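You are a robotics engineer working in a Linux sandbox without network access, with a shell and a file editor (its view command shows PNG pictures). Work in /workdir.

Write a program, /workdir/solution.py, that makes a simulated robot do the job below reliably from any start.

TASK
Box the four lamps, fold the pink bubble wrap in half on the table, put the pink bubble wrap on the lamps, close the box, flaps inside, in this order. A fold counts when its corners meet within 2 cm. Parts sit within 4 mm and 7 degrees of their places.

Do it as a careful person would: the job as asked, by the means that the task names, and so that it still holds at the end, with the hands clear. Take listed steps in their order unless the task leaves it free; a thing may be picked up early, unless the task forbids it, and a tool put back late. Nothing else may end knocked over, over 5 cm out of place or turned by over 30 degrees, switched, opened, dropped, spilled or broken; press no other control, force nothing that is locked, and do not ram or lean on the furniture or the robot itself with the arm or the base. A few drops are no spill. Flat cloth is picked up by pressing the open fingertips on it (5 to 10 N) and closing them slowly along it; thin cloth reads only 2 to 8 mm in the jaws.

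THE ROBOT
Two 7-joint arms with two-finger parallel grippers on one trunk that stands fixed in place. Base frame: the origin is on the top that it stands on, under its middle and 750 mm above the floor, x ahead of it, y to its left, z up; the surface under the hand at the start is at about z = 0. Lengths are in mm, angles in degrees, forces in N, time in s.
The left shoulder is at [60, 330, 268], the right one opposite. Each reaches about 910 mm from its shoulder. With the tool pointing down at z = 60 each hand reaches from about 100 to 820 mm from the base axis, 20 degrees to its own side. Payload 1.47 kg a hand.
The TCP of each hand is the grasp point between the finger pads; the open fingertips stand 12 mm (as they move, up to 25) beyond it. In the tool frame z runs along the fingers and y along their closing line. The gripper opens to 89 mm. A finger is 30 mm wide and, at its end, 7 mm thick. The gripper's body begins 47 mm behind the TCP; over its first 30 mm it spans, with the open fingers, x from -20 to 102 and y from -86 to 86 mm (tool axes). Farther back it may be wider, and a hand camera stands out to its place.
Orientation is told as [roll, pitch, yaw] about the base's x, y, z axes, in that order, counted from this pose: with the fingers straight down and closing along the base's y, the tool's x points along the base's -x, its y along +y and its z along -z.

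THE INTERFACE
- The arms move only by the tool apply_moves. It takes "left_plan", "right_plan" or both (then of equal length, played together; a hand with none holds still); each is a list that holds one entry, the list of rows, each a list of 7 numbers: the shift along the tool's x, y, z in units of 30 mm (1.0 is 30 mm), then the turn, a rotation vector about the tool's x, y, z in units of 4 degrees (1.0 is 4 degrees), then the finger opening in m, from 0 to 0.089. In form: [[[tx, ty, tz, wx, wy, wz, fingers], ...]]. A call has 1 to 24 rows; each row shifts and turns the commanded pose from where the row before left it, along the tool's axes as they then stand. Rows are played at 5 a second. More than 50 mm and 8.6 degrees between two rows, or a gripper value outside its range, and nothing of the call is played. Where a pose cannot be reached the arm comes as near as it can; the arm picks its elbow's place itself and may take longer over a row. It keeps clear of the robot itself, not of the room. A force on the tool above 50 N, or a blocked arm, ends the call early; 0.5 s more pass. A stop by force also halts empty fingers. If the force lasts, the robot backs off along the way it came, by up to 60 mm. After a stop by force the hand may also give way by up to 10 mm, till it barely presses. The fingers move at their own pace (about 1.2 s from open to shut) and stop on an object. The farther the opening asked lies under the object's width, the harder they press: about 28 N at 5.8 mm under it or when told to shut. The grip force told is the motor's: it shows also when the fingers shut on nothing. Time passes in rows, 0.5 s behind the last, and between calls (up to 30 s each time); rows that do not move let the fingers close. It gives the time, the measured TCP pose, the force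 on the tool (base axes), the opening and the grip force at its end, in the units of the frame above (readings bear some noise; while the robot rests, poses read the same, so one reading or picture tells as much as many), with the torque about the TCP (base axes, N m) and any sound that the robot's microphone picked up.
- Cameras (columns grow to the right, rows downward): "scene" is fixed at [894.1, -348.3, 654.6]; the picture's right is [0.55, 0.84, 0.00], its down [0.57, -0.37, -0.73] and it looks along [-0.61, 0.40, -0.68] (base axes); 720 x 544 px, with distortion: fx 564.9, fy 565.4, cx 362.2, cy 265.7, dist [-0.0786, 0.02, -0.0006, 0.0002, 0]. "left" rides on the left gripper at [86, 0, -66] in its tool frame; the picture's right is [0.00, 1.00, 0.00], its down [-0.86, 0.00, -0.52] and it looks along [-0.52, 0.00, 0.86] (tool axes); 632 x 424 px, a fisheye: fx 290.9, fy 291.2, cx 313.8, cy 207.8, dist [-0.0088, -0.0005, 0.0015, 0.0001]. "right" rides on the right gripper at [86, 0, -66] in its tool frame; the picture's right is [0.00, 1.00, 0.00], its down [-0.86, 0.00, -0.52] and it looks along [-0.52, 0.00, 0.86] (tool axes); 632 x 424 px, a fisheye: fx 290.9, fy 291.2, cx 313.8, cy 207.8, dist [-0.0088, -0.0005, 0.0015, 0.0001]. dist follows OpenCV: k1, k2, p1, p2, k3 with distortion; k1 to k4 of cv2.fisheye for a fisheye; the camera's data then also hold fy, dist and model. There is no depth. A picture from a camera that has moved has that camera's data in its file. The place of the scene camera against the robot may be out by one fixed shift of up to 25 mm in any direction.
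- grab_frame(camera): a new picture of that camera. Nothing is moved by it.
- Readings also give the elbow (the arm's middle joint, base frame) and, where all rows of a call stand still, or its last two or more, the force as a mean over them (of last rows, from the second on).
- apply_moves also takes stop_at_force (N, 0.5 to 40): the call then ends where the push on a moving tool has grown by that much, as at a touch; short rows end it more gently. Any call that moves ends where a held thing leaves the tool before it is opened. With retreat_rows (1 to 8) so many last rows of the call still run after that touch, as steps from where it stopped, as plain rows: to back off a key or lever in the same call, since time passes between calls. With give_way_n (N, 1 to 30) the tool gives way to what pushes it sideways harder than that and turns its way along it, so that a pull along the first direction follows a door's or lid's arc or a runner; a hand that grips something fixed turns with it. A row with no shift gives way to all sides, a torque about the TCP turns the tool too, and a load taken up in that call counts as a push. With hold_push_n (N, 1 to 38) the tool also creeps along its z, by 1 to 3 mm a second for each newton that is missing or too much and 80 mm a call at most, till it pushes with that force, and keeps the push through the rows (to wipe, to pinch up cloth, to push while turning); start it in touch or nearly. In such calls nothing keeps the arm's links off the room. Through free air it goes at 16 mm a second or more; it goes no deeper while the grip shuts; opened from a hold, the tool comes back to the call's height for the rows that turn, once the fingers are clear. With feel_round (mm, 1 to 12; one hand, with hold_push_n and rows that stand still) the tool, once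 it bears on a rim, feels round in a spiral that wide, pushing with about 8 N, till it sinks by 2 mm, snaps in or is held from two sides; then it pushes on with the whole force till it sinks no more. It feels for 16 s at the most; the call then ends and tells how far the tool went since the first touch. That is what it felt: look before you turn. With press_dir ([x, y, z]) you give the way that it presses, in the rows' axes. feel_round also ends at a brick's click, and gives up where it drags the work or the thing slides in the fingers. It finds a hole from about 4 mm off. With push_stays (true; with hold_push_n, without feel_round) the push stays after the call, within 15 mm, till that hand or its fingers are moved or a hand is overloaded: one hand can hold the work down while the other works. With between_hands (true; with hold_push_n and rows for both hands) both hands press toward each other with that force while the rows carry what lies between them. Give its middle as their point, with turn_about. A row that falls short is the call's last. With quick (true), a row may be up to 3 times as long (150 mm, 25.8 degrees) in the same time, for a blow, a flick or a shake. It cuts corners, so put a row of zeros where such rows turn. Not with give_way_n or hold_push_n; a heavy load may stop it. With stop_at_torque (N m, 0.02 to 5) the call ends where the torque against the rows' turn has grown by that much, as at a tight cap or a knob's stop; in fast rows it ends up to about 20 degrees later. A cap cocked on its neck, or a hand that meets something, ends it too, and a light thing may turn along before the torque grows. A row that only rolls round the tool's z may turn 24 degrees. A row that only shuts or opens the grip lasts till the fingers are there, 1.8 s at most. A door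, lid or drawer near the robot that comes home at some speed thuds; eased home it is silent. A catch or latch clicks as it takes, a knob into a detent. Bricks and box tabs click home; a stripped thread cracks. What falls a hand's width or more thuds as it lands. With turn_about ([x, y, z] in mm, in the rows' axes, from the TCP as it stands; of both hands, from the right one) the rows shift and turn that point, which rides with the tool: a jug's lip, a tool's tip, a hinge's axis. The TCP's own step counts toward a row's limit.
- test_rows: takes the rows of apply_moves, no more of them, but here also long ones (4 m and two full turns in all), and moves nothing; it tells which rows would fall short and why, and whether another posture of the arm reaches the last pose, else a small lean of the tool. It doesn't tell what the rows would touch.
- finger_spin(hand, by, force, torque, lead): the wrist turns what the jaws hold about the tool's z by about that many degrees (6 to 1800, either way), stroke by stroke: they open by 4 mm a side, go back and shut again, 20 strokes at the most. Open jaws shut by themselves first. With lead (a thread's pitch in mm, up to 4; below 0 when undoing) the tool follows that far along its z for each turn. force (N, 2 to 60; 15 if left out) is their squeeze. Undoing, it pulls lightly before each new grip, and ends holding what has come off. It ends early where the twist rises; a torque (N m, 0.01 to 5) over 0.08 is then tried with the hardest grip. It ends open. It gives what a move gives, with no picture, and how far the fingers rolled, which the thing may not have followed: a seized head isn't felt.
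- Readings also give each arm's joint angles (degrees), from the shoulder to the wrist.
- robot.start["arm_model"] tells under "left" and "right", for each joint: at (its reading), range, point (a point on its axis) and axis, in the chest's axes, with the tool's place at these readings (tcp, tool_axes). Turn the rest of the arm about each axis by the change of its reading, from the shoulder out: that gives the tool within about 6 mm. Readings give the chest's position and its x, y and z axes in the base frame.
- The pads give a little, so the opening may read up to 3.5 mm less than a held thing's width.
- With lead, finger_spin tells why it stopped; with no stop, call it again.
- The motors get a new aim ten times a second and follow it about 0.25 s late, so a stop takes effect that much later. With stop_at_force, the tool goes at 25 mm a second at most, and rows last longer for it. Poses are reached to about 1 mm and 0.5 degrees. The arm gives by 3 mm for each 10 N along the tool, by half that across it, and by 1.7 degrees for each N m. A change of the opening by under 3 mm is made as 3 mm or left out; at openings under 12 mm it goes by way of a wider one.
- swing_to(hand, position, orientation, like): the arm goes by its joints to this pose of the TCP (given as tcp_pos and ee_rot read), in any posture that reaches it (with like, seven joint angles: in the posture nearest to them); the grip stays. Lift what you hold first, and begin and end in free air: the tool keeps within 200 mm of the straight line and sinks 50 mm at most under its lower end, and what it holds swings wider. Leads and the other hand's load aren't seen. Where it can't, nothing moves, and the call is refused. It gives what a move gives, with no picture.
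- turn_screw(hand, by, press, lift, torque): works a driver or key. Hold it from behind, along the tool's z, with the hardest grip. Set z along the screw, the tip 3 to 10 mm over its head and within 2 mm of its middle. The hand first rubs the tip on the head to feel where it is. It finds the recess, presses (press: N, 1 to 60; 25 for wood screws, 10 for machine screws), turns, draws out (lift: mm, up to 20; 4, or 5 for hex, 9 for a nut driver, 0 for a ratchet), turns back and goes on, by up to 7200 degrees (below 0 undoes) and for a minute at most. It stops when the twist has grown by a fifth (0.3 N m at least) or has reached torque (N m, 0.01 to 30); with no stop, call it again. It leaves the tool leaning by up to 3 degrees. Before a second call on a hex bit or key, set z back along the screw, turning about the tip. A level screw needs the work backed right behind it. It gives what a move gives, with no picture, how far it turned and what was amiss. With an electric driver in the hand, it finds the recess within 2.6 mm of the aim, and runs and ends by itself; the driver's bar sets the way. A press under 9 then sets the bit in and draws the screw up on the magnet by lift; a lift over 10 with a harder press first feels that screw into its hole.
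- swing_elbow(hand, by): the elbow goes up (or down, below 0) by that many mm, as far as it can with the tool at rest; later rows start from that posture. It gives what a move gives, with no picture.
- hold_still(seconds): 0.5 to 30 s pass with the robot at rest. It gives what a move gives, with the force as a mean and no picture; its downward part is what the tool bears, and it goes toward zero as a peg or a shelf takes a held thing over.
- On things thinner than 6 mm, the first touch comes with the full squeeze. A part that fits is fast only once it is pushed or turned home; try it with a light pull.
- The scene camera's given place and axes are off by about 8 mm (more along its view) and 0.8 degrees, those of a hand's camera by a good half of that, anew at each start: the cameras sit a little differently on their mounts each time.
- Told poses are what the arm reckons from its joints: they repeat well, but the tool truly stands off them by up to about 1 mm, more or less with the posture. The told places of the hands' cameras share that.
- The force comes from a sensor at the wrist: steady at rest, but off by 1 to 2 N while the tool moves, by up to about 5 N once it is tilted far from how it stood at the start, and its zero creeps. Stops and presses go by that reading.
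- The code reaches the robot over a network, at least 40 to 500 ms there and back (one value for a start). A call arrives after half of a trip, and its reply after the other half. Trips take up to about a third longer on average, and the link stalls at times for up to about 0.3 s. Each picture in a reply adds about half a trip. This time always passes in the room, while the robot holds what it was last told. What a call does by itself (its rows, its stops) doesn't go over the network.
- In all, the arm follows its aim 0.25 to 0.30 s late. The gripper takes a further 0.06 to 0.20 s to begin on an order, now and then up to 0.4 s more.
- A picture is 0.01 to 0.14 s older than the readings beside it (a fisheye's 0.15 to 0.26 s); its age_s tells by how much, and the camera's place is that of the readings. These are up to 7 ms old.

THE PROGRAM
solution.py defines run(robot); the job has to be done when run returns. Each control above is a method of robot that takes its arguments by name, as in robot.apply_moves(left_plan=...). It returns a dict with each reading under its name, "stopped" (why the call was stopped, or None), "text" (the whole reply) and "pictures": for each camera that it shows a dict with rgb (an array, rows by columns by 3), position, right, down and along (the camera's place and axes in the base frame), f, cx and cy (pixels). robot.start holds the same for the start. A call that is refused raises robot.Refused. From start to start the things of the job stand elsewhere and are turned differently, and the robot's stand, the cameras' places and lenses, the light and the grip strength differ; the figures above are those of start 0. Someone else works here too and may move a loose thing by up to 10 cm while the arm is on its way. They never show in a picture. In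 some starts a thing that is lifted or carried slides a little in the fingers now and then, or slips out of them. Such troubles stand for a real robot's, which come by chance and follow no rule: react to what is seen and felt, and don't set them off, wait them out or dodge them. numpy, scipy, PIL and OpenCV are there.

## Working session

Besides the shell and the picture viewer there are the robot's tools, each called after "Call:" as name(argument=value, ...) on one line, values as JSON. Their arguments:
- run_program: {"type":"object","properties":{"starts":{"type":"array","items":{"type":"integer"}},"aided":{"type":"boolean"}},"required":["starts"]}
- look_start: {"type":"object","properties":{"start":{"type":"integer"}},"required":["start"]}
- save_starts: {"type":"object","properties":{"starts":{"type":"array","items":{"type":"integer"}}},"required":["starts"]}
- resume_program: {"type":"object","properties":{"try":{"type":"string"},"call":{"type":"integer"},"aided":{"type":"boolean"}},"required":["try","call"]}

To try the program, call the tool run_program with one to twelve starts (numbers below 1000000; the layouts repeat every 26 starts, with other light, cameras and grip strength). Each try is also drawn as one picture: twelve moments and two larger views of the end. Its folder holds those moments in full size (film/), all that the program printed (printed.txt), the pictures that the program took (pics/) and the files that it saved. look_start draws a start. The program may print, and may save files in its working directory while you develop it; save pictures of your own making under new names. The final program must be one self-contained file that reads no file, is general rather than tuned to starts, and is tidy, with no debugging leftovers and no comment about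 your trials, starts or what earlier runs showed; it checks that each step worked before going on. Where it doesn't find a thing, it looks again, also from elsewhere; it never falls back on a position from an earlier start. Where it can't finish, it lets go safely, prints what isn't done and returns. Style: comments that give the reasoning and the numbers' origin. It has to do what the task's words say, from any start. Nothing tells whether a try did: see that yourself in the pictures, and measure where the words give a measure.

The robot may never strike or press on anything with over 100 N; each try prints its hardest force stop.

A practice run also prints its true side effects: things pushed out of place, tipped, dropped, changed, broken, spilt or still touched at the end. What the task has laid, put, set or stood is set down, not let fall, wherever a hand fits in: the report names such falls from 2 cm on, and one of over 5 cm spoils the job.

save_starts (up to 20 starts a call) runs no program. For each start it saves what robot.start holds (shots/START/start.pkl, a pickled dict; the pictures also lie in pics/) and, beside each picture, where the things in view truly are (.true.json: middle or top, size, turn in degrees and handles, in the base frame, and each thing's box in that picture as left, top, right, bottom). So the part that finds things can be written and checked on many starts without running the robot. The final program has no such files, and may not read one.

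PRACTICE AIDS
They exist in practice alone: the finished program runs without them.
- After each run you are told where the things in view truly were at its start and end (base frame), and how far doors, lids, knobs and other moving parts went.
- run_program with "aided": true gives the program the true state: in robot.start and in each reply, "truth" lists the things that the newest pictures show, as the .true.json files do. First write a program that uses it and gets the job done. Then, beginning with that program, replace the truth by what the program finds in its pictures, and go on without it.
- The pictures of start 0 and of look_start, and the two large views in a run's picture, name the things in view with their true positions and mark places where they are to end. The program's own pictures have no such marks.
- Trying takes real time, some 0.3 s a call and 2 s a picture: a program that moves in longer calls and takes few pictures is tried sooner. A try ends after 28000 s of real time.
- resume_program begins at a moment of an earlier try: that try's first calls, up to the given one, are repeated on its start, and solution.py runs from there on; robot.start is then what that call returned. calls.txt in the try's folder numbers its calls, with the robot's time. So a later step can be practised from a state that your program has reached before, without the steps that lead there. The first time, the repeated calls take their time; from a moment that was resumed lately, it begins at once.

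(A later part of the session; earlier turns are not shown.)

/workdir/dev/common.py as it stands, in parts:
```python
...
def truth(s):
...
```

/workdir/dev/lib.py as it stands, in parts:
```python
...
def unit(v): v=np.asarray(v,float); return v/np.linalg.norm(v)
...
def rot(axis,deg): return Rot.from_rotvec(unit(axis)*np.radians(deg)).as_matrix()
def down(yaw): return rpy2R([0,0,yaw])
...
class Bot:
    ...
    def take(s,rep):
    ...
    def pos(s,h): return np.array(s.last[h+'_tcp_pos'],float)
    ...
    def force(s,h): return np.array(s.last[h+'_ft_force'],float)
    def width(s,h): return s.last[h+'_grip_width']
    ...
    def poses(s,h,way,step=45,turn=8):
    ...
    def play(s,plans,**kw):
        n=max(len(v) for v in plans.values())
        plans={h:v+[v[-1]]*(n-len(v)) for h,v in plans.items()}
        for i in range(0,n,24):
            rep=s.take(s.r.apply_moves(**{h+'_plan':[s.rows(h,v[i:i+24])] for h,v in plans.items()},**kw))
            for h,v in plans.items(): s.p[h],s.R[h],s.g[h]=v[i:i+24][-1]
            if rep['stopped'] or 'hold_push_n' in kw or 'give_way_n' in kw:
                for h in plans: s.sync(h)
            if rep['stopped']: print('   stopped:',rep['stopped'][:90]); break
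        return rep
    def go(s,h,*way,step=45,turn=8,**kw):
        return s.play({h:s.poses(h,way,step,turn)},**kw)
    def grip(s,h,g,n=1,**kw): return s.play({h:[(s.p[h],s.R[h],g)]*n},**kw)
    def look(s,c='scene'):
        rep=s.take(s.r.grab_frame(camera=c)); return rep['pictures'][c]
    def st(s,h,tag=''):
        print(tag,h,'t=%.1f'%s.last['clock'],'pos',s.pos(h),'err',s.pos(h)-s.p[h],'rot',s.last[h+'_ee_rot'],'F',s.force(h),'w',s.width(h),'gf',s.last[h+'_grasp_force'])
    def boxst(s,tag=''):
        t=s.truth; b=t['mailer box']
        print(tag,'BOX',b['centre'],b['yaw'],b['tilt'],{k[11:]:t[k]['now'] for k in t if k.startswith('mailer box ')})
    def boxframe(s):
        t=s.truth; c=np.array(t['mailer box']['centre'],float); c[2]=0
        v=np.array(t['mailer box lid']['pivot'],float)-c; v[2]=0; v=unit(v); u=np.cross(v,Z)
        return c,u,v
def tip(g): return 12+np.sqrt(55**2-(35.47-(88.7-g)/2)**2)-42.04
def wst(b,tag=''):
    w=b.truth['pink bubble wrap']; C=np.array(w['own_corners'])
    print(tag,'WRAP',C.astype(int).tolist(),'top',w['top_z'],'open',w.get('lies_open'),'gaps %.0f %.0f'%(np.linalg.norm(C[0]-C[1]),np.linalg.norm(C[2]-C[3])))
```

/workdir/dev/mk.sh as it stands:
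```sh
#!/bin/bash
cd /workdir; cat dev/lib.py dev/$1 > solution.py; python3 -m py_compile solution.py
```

```bash
cd /workdir; sed -i "s/if rep\['stopped'\]: print('   stopped:',rep\['stopped'\]\[:90\]); break/if rep['stopped']:\n                if 'as was asked' not in rep['stopped']: print('   stopped:',rep['stopped'][:120])\n                break/" dev/lib.py
python3 - <<'E'
import re
s=open('/workdir/dev/lib.py').read()
s=s[:s.index('def wst')]+'''def wst(b,tag=''):
    w=b.truth['pink bubble wrap']; C=np.array(w['own_corners'])
    ex=unit(C[3]-C[0]); ey=np.cross(Z,ex)
    d=[(int((C[i]-C[j])@ex),int((C[i]-C[j])@ey)) for i,j in((1,0),(2,3))]
    print(tag,'WRAP',C.astype(int).tolist(),'top',w['top_z'],'d',d,'gaps %.0f %.0f'%(np.linalg.norm(C[0]-C[1]),np.linalg.norm(C[2]-C[3])))
'''
open('/workdir/dev/lib.py','w').write(s)
E
cat > dev/e7.py <<'E'
def pinch(b,h,p,R,g,n=12):
    b.go(h,([p[0],p[1],100],R,g),([p[0],p[1],tip(g)+12],))
    b.go(h,([p[0],p[1],tip(g)-5],),step=3,stop_at_force=3)
    b.go(h,(None,None,g,1),(None,None,0,n),(None,None,0,2),hold_push_n=7)
    print('pinched',b.width(h),b.last[h+'_grasp_force'])
def run(robot):
    b=Bot(robot); h='left'
    psi,g={1022:(5,40),755:(10,40),866:(7,60)}[int(robot.start['pictures']['scene']['position'][0])]
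    W=np.array(b.truth['pink bubble wrap']['own_corners'])
    p=W.mean(0)
    b.play({'right':b.poses('right',[([330,-300,300],down(0))]),h:b.poses(h,[([p[0],p[1],200],down(psi),g)])})
    pinch(b,h,p,down(psi),g); wst(b,psi)
    b.go(h,(b.p[h]+Z*180,down(0)),step=20); wst(b)
    R=rot([1,0,0],-45)@down(0)
    def tcp(y,z): return np.array([p[0],p[1]+y,z])-R[:,2]*24
    b.go(h,(tcp(-20,170),R),step=15,turn=6); wst(b)
    b.go(h,*[(tcp(y,z),) for y,z in ((30,120),(80,70),(120,35),(145,12))],step=12); wst(b)
    b.grip(h,25); b.go(h,(b.p[h]-R[:,2]*40,),(b.p[h]+Z*120,down(0)),step=15); b.look(h); wst(b,'released')
    W=np.array(b.truth['pink bubble wrap']['own_corners'])
    p=W.mean(0)+[0,65,0]
    pinch(b,h,p,down(0),50); wst(b)
    b.go(h,(b.p[h]+Z*100,),step=20); wst(b)
    b.go(h,(b.p[h]-Z*92,),step=20); b.grip(h,50); b.go(h,(b.p[h]+Z*100,),step=20); b.look(h); wst(b)
E
dev/mk.sh e7.py
```

```text
(no output)
```

Call:
run_program(starts=[9,35,24], aided=true)

```text
start 9: the program ran to its end; ended at 42 s after 18 calls; force stops 0; side effects: none; picture: runs/010_start9/film.png
truly, at the start (base frame, mm): mailer box middle [296.0, -216.0, 30.0], turned -95.0 degrees; long wrapped lamp middle [280.0, 202.0, 21.0], turned -91.0 degrees; short wrapped lamp middle [310.0, 130.0, 21.0], turned -88.0 degrees; long wrapped lamp middle [307.0, 63.0, 21.0], turned -88.0 degrees; long wrapped lamp middle [345.0, -4.0, 21.0], turned -88.0 degrees; pink bubble wrap middle [540.0, 65.0, 2.0], its own corners [[458.0, 220.0, 2.0], [457.0, -90.0, 3.0], [622.0, -90.0, 2.0], [623.0, 220.0, 2.0]], 100% lying open; table top [350.0, 0.0, 0.0], turned -90.0 degrees; lamps top [296.0, -216.0, 45.0], turned -95.0 degrees; mailer box lid middle [475.0,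 -233.0, 60.0], turned to 180.9 degrees (shut 0.0, open 180.0); mailer box left flap middle [311.0, -80.0, 58.0], turned to 180.1 degrees (shut 0.0, open 180.0); mailer box tuck flap middle [568.0, -241.0, 74.0], turned to 68.0 degrees (shut 90.0, open 0.0); mailer box right flap middle [286.0, -349.0, 76.0], turned to 152.1 degrees (shut 0.0, open 180.0); white weighing tray middle [295.0, 308.0, 13.0], turned -90.0 degrees; green pass sticker middle [350.0, 408.0, 1.0], turned -70.0 degrees; green pass sticker middle [300.0, 405.0, 1.0], turned -80.0 degrees; sticker sheet middle [300.0, 405.0, 0.0], turned -86.0 degrees
truly, at the end (base frame, mm): mailer box middle [296.0, -216.0, 30.0], turned -95.0 degrees; long wrapped lamp middle [280.0, 202.0, 21.0], turned -91.0 degrees; short wrapped lamp middle [310.0, 130.0, 21.0], turned -88.0 degrees; long wrapped lamp middle [307.0, 63.0, 21.0], turned -88.0 degrees; long wrapped lamp middle [345.0, -4.0, 21.0], turned -88.0 degrees; pink bubble wrap middle [545.0, 142.0, 15.0], its own corners [[457.0, 90.0, 2.0], [487.0, 55.0, 6.0], [639.0, 89.0, 20.0], [619.0, 84.0, 2.0]], 46% lying open; table top [350.0, 0.0, 0.0], turned -90.0 degrees; lamps top [296.0, -216.0, 45.0], turned -95.0 degrees; mailer box right flap middle [286.0, -349.0, 76.0], turned to 152.1 degrees (shut 0.0, open 180.0); mailer box lid middle [475.0, -233.0, 60.0], turned to 180.9 degrees (shut 0.0, open 180.0); marker pen middle [460.0, 420.0, 9.0], turned -70.0 degrees; mailer box left flap middle [311.0, -80.0, 58.0], turned to 180.1 degrees (shut 0.0, open 180.0); white weighing tray middle [295.0, 308.0, 13.0], turned -90.0 degrees; mailer box tuck flap middle [568.0, -241.0, 74.0], turned to 68.0 degrees (shut 90.0, open 0.0); green pass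 sticker middle [350.0, 408.0, 1.0], turned -70.0 degrees; packing card middle [580.0, 470.0, 1.0], turned -2.0 degrees
truly, parts that move: mailer box lid turns from 0 (shut) to 180 (open) degrees: 180.9 at the start, 180.9 to 180.9 on the way, 180.9 at the end; mailer box left flap turns from 0 (shut) to 180 (open) degrees: 180.1 at the start, 180.1 to 180.1 on the way, 180.1 at the end; mailer box tuck flap turns from 90 (shut) to 0 (open) degrees: 68 at the start, 68 to 68 on the way, 68 at the end; mailer box right flap turns from 0 (shut) to 180 (open) degrees: 152.1 at the start, 152.1 to 152.1 on the way, 152.1 at the end
pinched 6.0 13.6
5 WRAP [[456, 201, 2], [468, -81, 3], [633, -69, 2], [621, 206, 2]] top 29.0 d [(3, -282), (3, -275)] gaps 282 275
 WRAP [[462, 110, 52], [468, -16, 61], [632, -6, 68], [626, 121, 59]] top 192.0 d [(-2, -126), (-2, -127)] gaps 126 127
 WRAP [[453, 45, 27], [459, -26, 51], [624, -13, 48], [613, 61, 22]] top 172.0 d [(-1, -71), (2, -74)] gaps 75 79
 WRAP [[454, 77, 2], [463, 67, 13], [627, 76, 19], [619, 74, 2]] top 36.0 d [(9, -9), (7, 2)] gaps 17 19
released WRAP [[455, 77, 2], [474, 57, 3], [638, 75, 7], [620, 75, 2]] top 47.0 d [(19, -19), (17, 0)] gaps 28 19
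pinched 9.6 20.4
 WRAP [[461, 78, 2], [498, 57, 10], [623, 68, 6], [612, 76, 2]] top 33.0 d [(37, -20), (11, -7)] gaps 43 14
 WRAP [[461, 85, 72], [481, 79, 65], [627, 85, 76], [605, 88, 59]] top 123.0 d [(20, -6), (20, -3)] gaps 22 28
 WRAP [[457, 90, 2], [487, 55, 6], [639, 89, 20], [619, 84, 2]] top 44.0 d [(31, -33), (19, 5)] gaps 46 27

start 35: the program ran to its end; ended at 40 s after 18 calls; force stops 0; side effects: none; picture: runs/010_start35/film.png
truly, at the start (base frame, mm): mailer box middle [296.0, -216.0, 30.0], turned -95.0 degrees; long wrapped lamp middle [280.0, 202.0, 21.0], turned -91.0 degrees; short wrapped lamp middle [310.0, 130.0, 21.0], turned -88.0 degrees; long wrapped lamp middle [307.0, 63.0, 21.0], turned -88.0 degrees; long wrapped lamp middle [345.0, -4.0, 21.0], turned -88.0 degrees; pink bubble wrap middle [540.0, 65.0, 2.0], its own corners [[458.0, 220.0, 2.0], [457.0, -90.0, 3.0], [622.0, -90.0, 2.0], [623.0, 220.0, 2.0]], 100% lying open; table top [350.0, 0.0, 0.0], turned -90.0 degrees; lamps top [296.0, -216.0, 45.0], turned -95.0 degrees; mailer box left flap middle [311.0, -80.0, 58.0], turned to 180.1 degrees (shut 0.0, open 180.0); mailer box lid middle [475.0, -233.0, 60.0], turned to 180.9 degrees (shut 0.0, open 180.0); mailer box tuck flap middle [568.0, -241.0, 74.0], turned to 68.0 degrees (shut 90.0, open 0.0); mailer box right flap middle [286.0, -349.0, 76.0], turned to 152.1 degrees (shut 0.0, open 180.0); white weighing tray middle [295.0, 308.0, 13.0], turned -90.0 degrees; green pass sticker middle [350.0, 408.0, 1.0], turned -70.0 degrees; green pass sticker middle [300.0, 405.0, 1.0], turned -80.0 degrees; sticker sheet middle [300.0, 405.0, 0.0], turned -86.0 degrees
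truly, at the end (base frame, mm): mailer box middle [296.0, -216.0, 30.0], turned -95.0 degrees; long wrapped lamp middle [280.0, 202.0, 21.0], turned -91.0 degrees; short wrapped lamp middle [310.0, 130.0, 21.0], turned -88.0 degrees; long wrapped lamp middle [307.0, 63.0, 21.0], turned -88.0 degrees; long wrapped lamp middle [345.0, -4.0, 21.0], turned -88.0 degrees; pink bubble wrap middle [534.0, 152.0, 15.0], its own corners [[437.0, 116.0, 2.0], [446.0, 97.0, 2.0], [606.0, 84.0, 9.0], [595.0, 69.0, 2.0]], 43% lying open; table top [350.0, 0.0, 0.0], turned -90.0 degrees; lamps top [296.0, -216.0, 45.0], turned -95.0 degrees; mailer box right flap middle [286.0, -349.0, 76.0], turned to 152.1 degrees (shut 0.0, open 180.0); mailer box lid middle [475.0, -233.0, 60.0], turned to 180.9 degrees (shut 0.0, open 180.0); marker pen middle [460.0, 420.0, 9.0], turned -70.0 degrees; white weighing tray middle [295.0, 308.0, 13.0], turned -90.0 degrees; mailer box left flap middle [311.0, -80.0, 58.0], turned to 180.1 degrees (shut 0.0, open 180.0); mailer box tuck flap middle [568.0, -241.0, 74.0], turned to 68.0 degrees (shut 90.0, open 0.0); green pass sticker middle [350.0, 408.0, 1.0], turned -70.0 degrees; packing card middle [580.0, 470.0, 1.0], turned -2.0 degrees
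truly, parts that move: mailer box left flap turns from 0 (shut) to 180 (open) degrees: 180.1 at the start, 180.1 to 180.1 on the way, 180.1 at the end; mailer box lid turns from 0 (shut) to 180 (open) degrees: 180.9 at the start, 180.9 to 180.9 on the way, 180.9 at the end; mailer box tuck flap turns from 90 (shut) to 0 (open) degrees: 68 at the start, 68 to 68 on the way, 68 at the end; mailer box right flap turns from 0 (shut) to 180 (open) degrees: 152.1 at the start, 152.1 to 152.1 on the way, 152.1 at the end
pinched 5.1 18.7
10 WRAP [[437, 185, 2], [476, -85, 3], [640, -64, 2], [598, 220, 2]] top 29.0 d [(-19, -272), (-19, -286)] gaps 273 287
 WRAP [[445, 124, 68], [453, 3, 62], [617, 19, 50], [607, 141, 50]] top 193.0 d [(-3, -120), (-2, -121)] gaps 121 122
 WRAP [[442, 44, 36], [449, -35, 71], [613, -34, 59], [601, 36, 10]] top 177.0 d [(5, -77), (7, -68)] gaps 87 86
 WRAP [[444, 84, 2], [458, 72, 12], [619, 77, 33], [608, 64, 2]] top 49.0 d [(15, -10), (9, 14)] gaps 21 35
released WRAP [[441, 83, 2], [453, 84, 7], [618, 81, 7], [604, 58, 2]] top 46.0 d [(11, 2), (10, 24)] gaps 13 27
pinched 8.7 27.4
 WRAP [[443, 89, 2], [475, 77, 7], [610, 83, 7], [599, 65, 2]] top 36.0 d [(33, -6), (8, 19)] gaps 35 22
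 WRAP [[442, 97, 85], [467, 89, 80], [612, 93, 84], [594, 76, 55]] top 123.0 d [(26, -4), (9, 18)] gaps 27 38
 WRAP [[437, 116, 2], [446, 97, 2], [606, 84, 9], [595, 69, 2]] top 44.0 d [(14, -15), (6, 17)] gaps 21 20

start 24: the program ran to its end; ended at 49 s after 18 calls; force stops 0; side effects: none; picture: runs/010_start24/film.png
truly, at the start (base frame, mm): mailer box middle [333.0, -185.0, 30.0], turned -94.0 degrees; long wrapped lamp middle [291.0, 263.0, 21.0], turned -88.0 degrees; short wrapped lamp middle [287.0, 175.0, 21.0], turned -91.0 degrees; long wrapped lamp middle [346.0, 112.0, 21.0], turned -93.0 degrees; long wrapped lamp middle [351.0, 9.0, 21.0], turned -119.0 degrees; pink bubble wrap middle [540.0, 115.0, 2.0], its own corners [[458.0, 270.0, 2.0], [458.0, -40.0, 3.0], [622.0, -40.0, 2.0], [623.0, 270.0, 2.0]], 100% lying open; table top [350.0, 50.0, 0.0], turned -90.0 degrees; lamps top [333.0, -185.0, 45.0], turned -94.0 degrees; mailer box lid middle [513.0, -197.0, 60.0], turned to 180.9 degrees (shut 0.0, open 180.0); mailer box left flap middle [345.0, -49.0, 58.0], turned to 180.1 degrees (shut 0.0, open 180.0); mailer box tuck flap middle [606.0, -203.0, 74.0], turned to 68.0 degrees (shut 90.0, open 0.0); mailer box right flap middle [327.0, -318.0, 76.0], turned to 152.1 degrees (shut 0.0, open 180.0); white weighing tray middle [295.0, 358.0, 13.0], turned -90.0 degrees; green pass sticker middle [350.0, 458.0, 1.0], turned -70.0 degrees; marker pen middle [460.0, 470.0, 9.0], turned -70.0 degrees; green pass sticker middle [300.0, 455.0, 1.0], turned -80.0 degrees
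truly, at the end (base frame, mm): mailer box middle [333.0, -185.0, 30.0], turned -94.0 degrees; long wrapped lamp middle [291.0, 263.0, 21.0], turned -88.0 degrees; short wrapped lamp middle [287.0, 175.0, 21.0], turned -91.0 degrees; long wrapped lamp middle [346.0, 112.0, 21.0], turned -93.0 degrees; long wrapped lamp middle [351.0, 9.0, 21.0], turned -119.0 degrees; pink bubble wrap middle [537.0, 210.0, 17.0], its own corners [[457.0, 158.0, 2.0], [464.0, 127.0, 16.0], [620.0, 149.0, 29.0], [621.0, 152.0, 2.0]], 45% lying open; table top [350.0, 50.0, 0.0], turned -90.0 degrees; lamps top [333.0, -185.0, 45.0], turned -94.0 degrees; mailer box right flap middle [327.0, -318.0, 76.0], turned to 152.1 degrees (shut 0.0, open 180.0); marker pen middle [460.0, 470.0, 9.0], turned -70.0 degrees; white weighing tray middle [295.0, 358.0, 13.0], turned -90.0 degrees; mailer box lid middle [513.0, -197.0, 60.0], turned to 180.9 degrees (shut 0.0, open 180.0); mailer box left flap middle [345.0, -49.0, 58.0], turned to 180.1 degrees (shut 0.0, open 180.0); green pass sticker middle [350.0, 458.0, 1.0], turned -70.0 degrees; packing card middle [580.0, 520.0, 1.0], turned -2.0 degrees; blue bin middle [399.0, -532.0, 65.0], turned -96.0 degrees
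truly, parts that move: mailer box lid turns from 0 (shut) to 180 (open) degrees: 180.9 at the start, 180.9 to 180.9 on the way, 180.9 at the end; mailer box left flap turns from 0 (shut) to 180 (open) degrees: 180.1 at the start, 180.1 to 180.1 on the way, 180.1 at the end; mailer box tuck flap turns from 90 (shut) to 0 (open) degrees: 68 at the start, 68 to 68 on the way, 68 at the end; mailer box right flap turns from 0 (shut) to 180 (open) degrees: 152.1 at the start, 152.1 to 152.1 on the way, 152.1 at the end
pinched 7.1 13.2
7 WRAP [[451, 234, 2], [468, -21, 3], [632, -5, 2], [615, 250, 2]] top 38.0 d [(-7, -255), (-7, -255)] gaps 256 256
 WRAP [[456, 205, 98], [462, 20, 89], [626, 26, 97], [620, 210, 90]] top 200.0 d [(0, -184), (0, -183)] gaps 185 184
 WRAP [[458, 88, 40], [455, 22, 74], [619, 18, 81], [618, 79, 35]] top 179.0 d [(0, -66), (2, -60)] gaps 74 76
 WRAP [[455, 141, 2], [450, 136, 7], [615, 137, 7], [620, 136, 2]] top 32.0 d [(-4, -5), (-5, 0)] gaps 9 7
released WRAP [[456, 151, 2], [457, 136, 2], [621, 146, 6], [621, 148, 2]] top 44.0 d [(1, -14), (0, -1)] gaps 15 4
pinched 12.4 19.2
 WRAP [[464, 149, 2], [473, 137, 6], [616, 148, 7], [615, 148, 2]] top 31.0 d [(9, -11), (0, 0)] gaps 16 5
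 WRAP [[462, 159, 75], [467, 148, 79], [620, 160, 93], [609, 151, 71]] top 119.0 d [(5, -10), (9, 9)] gaps 13 26
 WRAP [[457, 158, 2], [464, 127, 16], [620, 149, 29], [621, 152, 2]] top 47.0 d [(8, -30), (0, -3)] gaps 35 27
```

```bash
cd /workdir; ls -l --time-style=full-iso runs/010*/printed.txt runs/010*/solution.py
```

```text
-rw-r--r-- 1 agent agent  933 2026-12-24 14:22:31.426459330 +0000 runs/010_start24/printed.txt
-rw-r--r-- 1 agent agent 5590 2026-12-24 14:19:02.768493561 +0000 runs/010_start24/solution.py
-rw-r--r-- 1 agent agent  928 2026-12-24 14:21:50.066461096 +0000 runs/010_start35/printed.txt
-rw-r--r-- 1 agent agent 5590 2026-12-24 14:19:01.734544889 +0000 runs/010_start35/solution.py
-rw-r--r-- 1 agent agent  928 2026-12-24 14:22:02.434460568 +0000 runs/010_start9/printed.txt
-rw-r--r-- 1 agent agent 5590 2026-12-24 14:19:02.719752481 +0000 runs/010_start9/solution.py
```

```bash
cd /workdir; cat >> dev/lib.py <<'E'
def key(robot): return int(robot.start['pictures']['scene']['position'][0])
def lampst(b,tag=''):
    c,u,v=b.boxframe(); yaw=np.degrees(np.arctan2(u[1],u[0]))
    print(tag,'box',c[:2],'%.0f'%yaw,[(n[4:],int(round((np.array(t['centre'])-c)@u)),int(round((np.array(t['centre'])-c)@v)),int(t['centre'][2]),int((t['yaw']-yaw+90)%180-90),t['tilt']) for n,t in b.truth.items() if n[:4]=='lamp' and n!='lamps' and np.linalg.norm(np.array(t['centre'])-c)<130])
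E
cat > dev/e8.py <<'E'
def inner(b):
    h='right'
    for k,(du,dv) in enumerate(((1,0),(-1,0),(0,1),(0,-1))):
        c,u,v=b.boxframe(); yaw=np.degrees(np.arctan2(u[1],u[0])); R=down((yaw+90)%180-90)
        d=u*du+v*dv
        b.go(h,(c+Z*130,R,0),(c+d*50+Z*45,))
        if k==0:
            b.go(h,(c+d*50+Z*32,),); b.go(h,(c+d*50+Z*20,),step=2,stop_at_force=2); b.st(h,'floor'); b.go(h,(c+d*50+Z*45,))
        b.go(h,(c+d*(88 if du else 88)+Z*45,),step=8); c2,_,_=b.boxframe(); print('wall',du,dv,'tcp from centre',(b.pos(h)-c2)@d,'moved',(c2-c)@d,b.force(h))
def lamps(b):
    h='right'
    for n,uu,zr in (('lamp170',58,0),('lamp158',-58,0),('lamp171',5,0)):
        L=b.truth[n]; p=np.array(L['centre'],float); yaw=(L['yaw']+90+90)%180-90; w=L['size'][0]
        b.go(h,([*b.p[h][:2],150],),([p[0],p[1],150],down(yaw),w+14),([p[0],p[1],13+tip(w)],))
        b.grip(h,0); b.go(h,([p[0],p[1],150],)); b.take(b.r.hold_still(seconds=1)); b.st(h,n); print(b.truth[n]['centre'])
        c,u,v=b.boxframe(); yaw=np.degrees(np.arctan2(v[1],v[0])); R=down(yaw)
        q=c+u*uu
        b.go(h,(q+Z*150,R),(q+Z*(13+tip(w)+62),)); b.look(h)
        b.go(h,(q+Z*(13+tip(w)+4),),step=5,stop_at_force=3); b.st(h,'down'); lampst(b)
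        b.grip(h,w+3); lampst(b,'open')
        if n!='lamp171':
            b.go(h,(b.p[h]+Z*55,)); q=c+u*np.sign(uu)*10
            b.go(h,(q+Z*100,None,0),(q+Z*35,)); b.go(h,(c+u*np.sign(uu)*38+Z*35,),step=4); lampst(b,'pushed'); b.st(h)
        b.go(h,(b.p[h]+Z*100,)); lampst(b)
    b.look(h)
def lid(b):
    h='right'
    c,u,v=b.boxframe(); yaw=np.degrees(np.arctan2(u[1],u[0]))
    b.go('left',([300,330,300],down(0)))
    hinge=c+v*91+Z*62
    def lidpt(a,r,n=0):
        a=np.radians(a); d=-v*np.cos(a)+Z*np.sin(a); m=-v*np.sin(a)-Z*np.cos(a)
        return hinge+d*r+m*n
    p=lidpt(181,176)+Z*32
    b.go(h,(p+Z*100,down(yaw),40),(p,)); b.grip(h,0); b.boxst()
    b.go(h,*[(lidpt(a,176)+Z*32,) for a in range(170,89,-10)],step=15); b.boxst('90')
    b.go(h,*[(lidpt(a,176)+rot(u,90-a)@Z*32,rot(u,90-a)@down(yaw)) for a in (80,70)],step=15); b.boxst('70')
    b.go(h,*[(lidpt(a,176)+rot(u,90-a)@Z*32,rot(u,90-a)@down(yaw)) for a in (80,90)],step=15); b.boxst('90')
    b.grip(h,70); b.boxst('open'); b.go(h,(b.p[h]+Z*50,)); b.boxst('free'); b.look()
    # fold the tuck flap: push it over from behind, then squeeze it against the lid
    a=b.truth['mailer box lid']['now']; top=lidpt(a,176)
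    b.go(h,(top+Z*(60+24)+v*35,None,0),(top+Z*(14+24)+v*35,))
    for dv,dz in ((10,14),(-5,12),(-20,8),(-35,0),(-50,-10)):
        b.go(h,(top+Z*(dz+24)+v*dv,),step=8); b.boxst((dv,dz))
    b.go(h,(b.p[h]+Z*60,)); b.boxst('free')
    a=b.truth['mailer box lid']['now']; top=lidpt(a,176)
    b.go(h,(top+Z*(50+24)-v*10,None,50))
    for dz,g in ((10,50),(0,44),(-10,36),(-20,28),(-30,18),(-30,8),(-30,0)):
        b.go(h,(top+Z*(dz+24)-v*(g/2-3),None,g),step=8); b.boxst((dz,g,b.width(h)))
    b.look(); b.look(h)
    b.go(h,(None,None,60,5)); b.go(h,(b.p[h]+Z*60,)); b.boxst('free'); b.look()
def run(robot):
    b=Bot(robot)
    if key(robot)==1022: b.go('left',([300,400,300],down(0))); inner(b); lamps(b)
    else: lid(b)
E
dev/mk.sh e8.py
```

```text
(no output)
```

Call:
run_program(starts=[9,0], aided=true)

```text
start 9: the program ran to its end; ended at 83 s after 46 calls; force stops 0; side effects: blue bin was pushed out of place; picture: runs/011_start9/film.png
truly, at the start (base frame, mm): mailer box middle [296.0, -216.0, 30.0], turned -95.0 degrees; long wrapped lamp middle [280.0, 202.0, 21.0], turned -91.0 degrees; short wrapped lamp middle [310.0, 130.0, 21.0], turned -88.0 degrees; long wrapped lamp middle [307.0, 63.0, 21.0], turned -88.0 degrees; long wrapped lamp middle [345.0, -4.0, 21.0], turned -88.0 degrees; pink bubble wrap middle [540.0, 65.0, 2.0], its own corners [[458.0, 220.0, 2.0], [457.0, -90.0, 3.0], [622.0, -90.0, 2.0], [623.0, 220.0, 2.0]], 100% lying open; table top [350.0, 0.0, 0.0], turned -90.0 degrees; lamps top [296.0, -216.0, 45.0], turned -95.0 degrees; mailer box lid middle [475.0, -233.0, 60.0], turned to 180.9 degrees (shut 0.0, open 180.0); mailer box left flap middle [311.0, -80.0, 58.0], turned to 180.1 degrees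 (shut 0.0, open 180.0); mailer box tuck flap middle [568.0, -241.0, 74.0], turned to 68.0 degrees (shut 90.0, open 0.0); mailer box right flap middle [286.0, -349.0, 76.0], turned to 152.1 degrees (shut 0.0, open 180.0); white weighing tray middle [295.0, 308.0, 13.0], turned -90.0 degrees; green pass sticker middle [350.0, 408.0, 1.0], turned -70.0 degrees; green pass sticker middle [300.0, 405.0, 1.0], turned -80.0 degrees; sticker sheet middle [300.0, 405.0, 0.0], turned -86.0 degrees
truly, at the end (base frame, mm): mailer box middle [297.0, -204.0, 30.0], turned -93.0 degrees; long wrapped lamp middle [280.0, 202.0, 21.0], turned -91.0 degrees; short wrapped lamp middle [310.0, 130.0, 21.0], turned -88.0 degrees; long wrapped lamp middle [307.0, 63.0, 21.0], turned -88.0 degrees; long wrapped lamp middle [345.0, -4.0, 21.0], turned -88.0 degrees; pink bubble wrap middle [540.0, 65.0, 2.0], its own corners [[458.0, 220.0, 2.0], [457.0, -90.0, 3.0], [622.0, -90.0, 2.0], [623.0, 220.0, 2.0]], 100% lying open; table top [350.0, 0.0, 0.0], turned -90.0 degrees; lamps top [297.0, -204.0, 45.0], turned -93.0 degrees; mailer box lid middle [477.0, -214.0, 58.0], turned to 182.3 degrees (shut 0.0, open 180.0); mailer box tuck flap middle [571.0, -219.0, 69.0], turned to 68.0 degrees (shut 90.0, open 0.0); green pass sticker middle [300.0, 405.0, 1.0], turned -80.0 degrees; sticker sheet middle [300.0, 405.0, 0.0], turned -86.0 degrees; green pass sticker middle [350.0, 408.0, 1.0], turned -70.0 degrees; green pass sticker middle [250.0, 401.0, 1.0], turned -90.0 degrees; white weighing tray middle [295.0, 308.0, 13.0], turned -90.0 degrees; mailer box right flap middle [293.0, -336.0, 78.0], turned to 149.1 degrees (shut 0.0, open 180.0)
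truly, parts that move: mailer box lid turns from 0 (shut) to 180 (open) degrees: 180.9 at the start, 180.9 to 182.3 on the way, 182.3 at the end; mailer box left flap turns from 0 (shut) to 180 (open) degrees: 180.1 at the start, 180.1 to 180.4 on the way, 180.4 at the end; mailer box tuck flap turns from 90 (shut) to 0 (open) degrees: 68 at the start, 68 to 68 on the way, 68 at the end; mailer box right flap turns from 0 (shut) to 180 (open) degrees: 152.1 at the start, 149.1 to 152.1 on the way, 149.1 at the end; parcel scale tare button slides from 0 (shut) to 2 (open) mm: -0 at the start, -0 to -0 on the way, -0 at the end
   stopped: stopped in row 12 (right hand): the arm was blocked (forearm on something outside); the commanded pose is now the measur
   stopped: stopped in row 2 (right hand): the arm was blocked (forearm on something outside); the commanded pose is now the measure
   stopped: stopped in row 3 (right hand): the arm was blocked; the commanded pose is now the measured one
floor right t=8.2 pos [ 305.8 -220.5  133.6] err [0. 0. 0.] rot [-1.2, 0.9, 81.0] F [-0.1  0.   0.2] w 0.0 gf 17.0
wall 1 0 tcp from centre 15.73859894562117 moved 0.0 [-0.1  0.6 -0.5]
wall -1 0 tcp from centre 160.38126617328052 moved 0.0 [ 0.2 -0.2 -0.2]
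   stopped: stopped in row 6 (right hand): the arm was blocked (forearm on something outside); the commanded pose is now the measure
wall 0 1 tcp from centre 55.970884604973726 moved -0.1859061854332683 [0.1 0.3 0. ]
wall 0 -1 tcp from centre 117.05530869534941 moved 0.0 [ 0.3  0.1 -0.2]
lamp170 right t=29.4 pos [230.8 131.4 331.9] err [-49.2 -70.6 181.9] rot [-0.1, 0.0, 27.8] F [ 0.2  0.3 -0.5] w 0.0 gf 14.7
[280.0, 202.0, 21.0]
down right t=36.2 pos [ 466.9 -268.9  223.1] err [173.1  -7.  183.7] rot [-0.4, 0.1, 25.5] F [ 0.   0.3 -0.2] w 0.0 gf 14.6
 box [ 297. -204.] -93 []
open box [ 297. -204.] -93 []
pushed box [ 297. -204.] -93 []
 right t=42.8 pos [ 458.2 -250.9  218.4] err [163.3  -9.  183.4] rot [-0.3, 0.1, 25.8] F [-0.1  0.5 -0.2] w 0.0 gf 17.0
 box [ 297. -204.] -93 []
lamp158 right t=52.3 pos [386.9 -17.7 332.2] err [ 41.9 -13.7 182.2] rot [-0.1, 0.2, 30.9] F [-0.1  0.  -0.1] w 0.0 gf 17.3
[345.0, -4.0, 21.0]
down right t=57.7 pos [ 416.6 -164.4  223.2] err [116.4 -18.3 183.8] rot [-0.3, 0.2, 25.7] F [ 0.   0.7 -0.4] w 0.0 gf 17.1
 box [ 297. -204.] -93 []
open box [ 297. -204.] -93 []
pushed box [ 297. -204.] -93 []
 right t=64.3 pos [ 425.3 -181.7  218.3] err [126.2 -15.6 183.3] rot [-0.3, 0.1, 25.7] F [-0.1  0.1 -0.2] w 0.0 gf 13.1
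 box [ 297. -204.] -93 []
lamp171 right t=73.6 pos [321.9  22.8 333. ] err [ 14.9 -40.2 183. ] rot [-0.3, 0.1, 30.9] F [ 0.1  0.5 -0.2] w 0.0 gf 16.9
[307.0, 63.0, 21.0]
down right t=79.6 pos [ 443.8 -220.8  225.2] err [147.1 -11.8 184.4] rot [-0.3, 0.0, 25.7] F [-0.3  0.7 -0.3] w 0.0 gf 17.4
 box [ 297. -204.] -93 []
open box [ 297. -204.] -93 []
 box [ 297. -204.] -93 []

start 0: the program ran to its end; ended at 44 s after 30 calls; force stops 0; side effects: none; picture: runs/011_start0/film.png
truly, at the start (base frame, mm): mailer box middle [399.0, -199.0, 30.0], turned -13.0 degrees; long wrapped lamp middle [286.0, 256.0, 21.0], turned -87.0 degrees; short wrapped lamp middle [324.0, 176.0, 21.0], turned -92.0 degrees; long wrapped lamp middle [296.0, 108.0, 21.0], turned -88.0 degrees; long wrapped lamp middle [316.0, -1.0, 21.0], turned -100.0 degrees; pink bubble wrap middle [540.0, 115.0, 2.0], its own corners [[458.0, 270.0, 2.0], [458.0, -40.0, 3.0], [622.0, -40.0, 2.0], [622.0, 270.0, 2.0]], 100% lying open; table top [350.0, 50.0, 0.0], turned -90.0 degrees; lamps top [399.0, -199.0, 45.0], turned -13.0 degrees; mailer box lid middle [440.0, -23.0, 60.0], turned to 180.9 degrees (shut 0.0, open 180.0); mailer box left flap middle [266.0, -165.0, 58.0], turned to 180.1 degrees (shut 0.0, open 180.0); mailer box tuck flap middle [460.0, 68.0, 74.0], turned to 68.0 degrees (shut 90.0, open 0.0); mailer box right flap middle [529.0, -226.0, 76.0], turned to 152.1 degrees (shut 0.0, open 180.0); white weighing tray middle [295.0, 358.0, 13.0], turned -90.0 degrees; green pass sticker middle [350.0, 459.0, 1.0], turned -70.0 degrees; green pass sticker middle [300.0, 455.0, 1.0], turned -80.0 degrees; sticker sheet middle [300.0, 455.0, 0.0], turned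 -86.0 degrees
truly, at the end (base frame, mm): mailer box middle [374.0, -302.0, 86.0], turned -13.0 degrees; long wrapped lamp middle [286.0, 256.0, 21.0], turned -87.0 degrees; short wrapped lamp middle [324.0, 176.0, 21.0], turned -92.0 degrees; long wrapped lamp middle [296.0, 108.0, 21.0], turned -88.0 degrees; long wrapped lamp middle [316.0, -1.0, 21.0], turned -100.0 degrees; pink bubble wrap middle [540.0, 115.0, 2.0], its own corners [[458.0, 270.0, 2.0], [458.0, -40.0, 3.0], [622.0, -40.0, 2.0], [622.0, 270.0, 2.0]], 100% lying open; table top [350.0, 50.0, 0.0], turned -90.0 degrees; lamps top [376.0, -291.0, 97.0], turned -13.0 degrees; mailer box tuck flap middle [413.0, -135.0, 212.0], turned to 26.0 degrees (shut 90.0, open 0.0); mailer box lid middle [404.0, -176.0, 120.0], turned to 73.2 degrees (shut 0.0, open 180.0); mailer box right flap middle [511.0, -300.0, 116.0], turned to 152.7 degrees (shut 0.0, open 180.0); mailer box left flap middle [245.0, -249.0, 104.0], turned to 180.8 degrees (shut 0.0, open 180.0); white weighing tray middle [295.0, 358.0, 13.0], turned -90.0 degrees; green pass sticker middle [300.0, 455.0, 1.0], turned -80.0 degrees; sticker sheet middle [300.0, 455.0, 0.0], turned -86.0 degrees; green pass sticker middle [250.0, 451.0, 1.0], turned -90.0 degrees
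truly, parts that move: mailer box lid turns from 0 (shut) to 180 (open) degrees: 180.9 at the start, 17.7 to 181.7 on the way, 73.2 at the end; mailer box left flap turns from 0 (shut) to 180 (open) degrees: 180.1 at the start, 180.1 to 180.8 on the way, 180.8 at the end; mailer box tuck flap turns from 90 (shut) to 0 (open) degrees: 68 at the start, -0 to 91.7 on the way, 26 at the end; mailer box right flap turns from 0 (shut) to 180 (open) degrees: 152.1 at the start, 152.1 to 152.7 on the way, 152.7 at the end
 BOX [398.0, -200.0, 30.0] -13.0 0 {'lid': 181.7, 'left flap': 180.1, 'tuck flap': 91.7, 'right flap': 152.1}
90 BOX [397.0, -206.0, 30.0] -13.0 0 {'lid': 92.7, 'left flap': 180.2, 'tuck flap': 2.8, 'right flap': 152.2}
70 BOX [398.0, -198.0, 30.0] -14.0 0 {'lid': 70.1, 'left flap': 180.3, 'tuck flap': -0.0, 'right flap': 152.2}
90 BOX [399.0, -197.0, 30.0] -14.0 0 {'lid': 89.6, 'left flap': 180.3, 'tuck flap': -0.0, 'right flap': 152.3}
open BOX [399.0, -197.0, 30.0] -14.0 0 {'lid': 89.5, 'left flap': 180.3, 'tuck flap': 18.3, 'right flap': 152.3}
free BOX [399.0, -197.0, 30.0] -14.0 0 {'lid': 89.5, 'left flap': 180.3, 'tuck flap': 18.3, 'right flap': 152.3}
(10, 14) BOX [399.0, -197.0, 30.0] -14.0 0 {'lid': 89.5, 'left flap': 180.3, 'tuck flap': 18.3, 'right flap': 152.3}
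(-5, 12) BOX [399.0, -197.0, 30.0] -14.0 0 {'lid': 86.6, 'left flap': 180.3, 'tuck flap': 26.6, 'right flap': 152.3}
(-20, 8) BOX [399.0, -197.0, 30.0] -14.0 0 {'lid': 83.0, 'left flap': 180.4, 'tuck flap': 33.8, 'right flap': 152.3}
(-35, 0) BOX [399.0, -197.0, 30.0] -14.0 0 {'lid': 77.3, 'left flap': 180.4, 'tuck flap': 37.4, 'right flap': 152.3}
(-50, -10) BOX [400.0, -196.0, 30.0] -14.0 0 {'lid': 70.5, 'left flap': 180.4, 'tuck flap': 36.4, 'right flap': 152.3}
free BOX [400.0, -196.0, 30.0] -14.0 0 {'lid': 80.6, 'left flap': 180.4, 'tuck flap': 31.7, 'right flap': 152.3}
(10, 50, 49.2) BOX [400.0, -196.0, 30.0] -14.0 0 {'lid': 80.7, 'left flap': 180.4, 'tuck flap': 31.5, 'right flap': 152.3}
(0, 44, 44.5) BOX [400.0, -196.0, 30.0] -14.0 0 {'lid': 80.9, 'left flap': 180.4, 'tuck flap': 31.5, 'right flap': 152.3}
(-10, 36, 37.2) BOX [401.0, -189.0, 46.0] -14.0 10 {'lid': 63.6, 'left flap': 180.4, 'tuck flap': 31.4, 'right flap': 152.4}
(-20, 28, 28.3) BOX [407.0, -166.0, 74.0] -14.0 33 {'lid': 35.4, 'left flap': 180.5, 'tuck flap': 19.1, 'right flap': 152.4}
(-30, 18, 18.4) BOX [411.0, -146.0, 87.0] -14.0 47 {'lid': 18.8, 'left flap': 180.5, 'tuck flap': 16.8, 'right flap': 152.4}
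(-30, 8, 11.2) BOX [412.0, -144.0, 88.0] -14.0 48 {'lid': 17.7, 'left flap': 180.5, 'tuck flap': -0.0, 'right flap': 152.4}
(-30, 0, 1.5) BOX [374.0, -303.0, 87.0] -13.0 46 {'lid': 73.1, 'left flap': 180.8, 'tuck flap': 29.2, 'right flap': 152.7}
free BOX [374.0, -302.0, 86.0] -13.0 46 {'lid': 73.2, 'left flap': 180.8, 'tuck flap': 26.0, 'right flap': 152.7}
```

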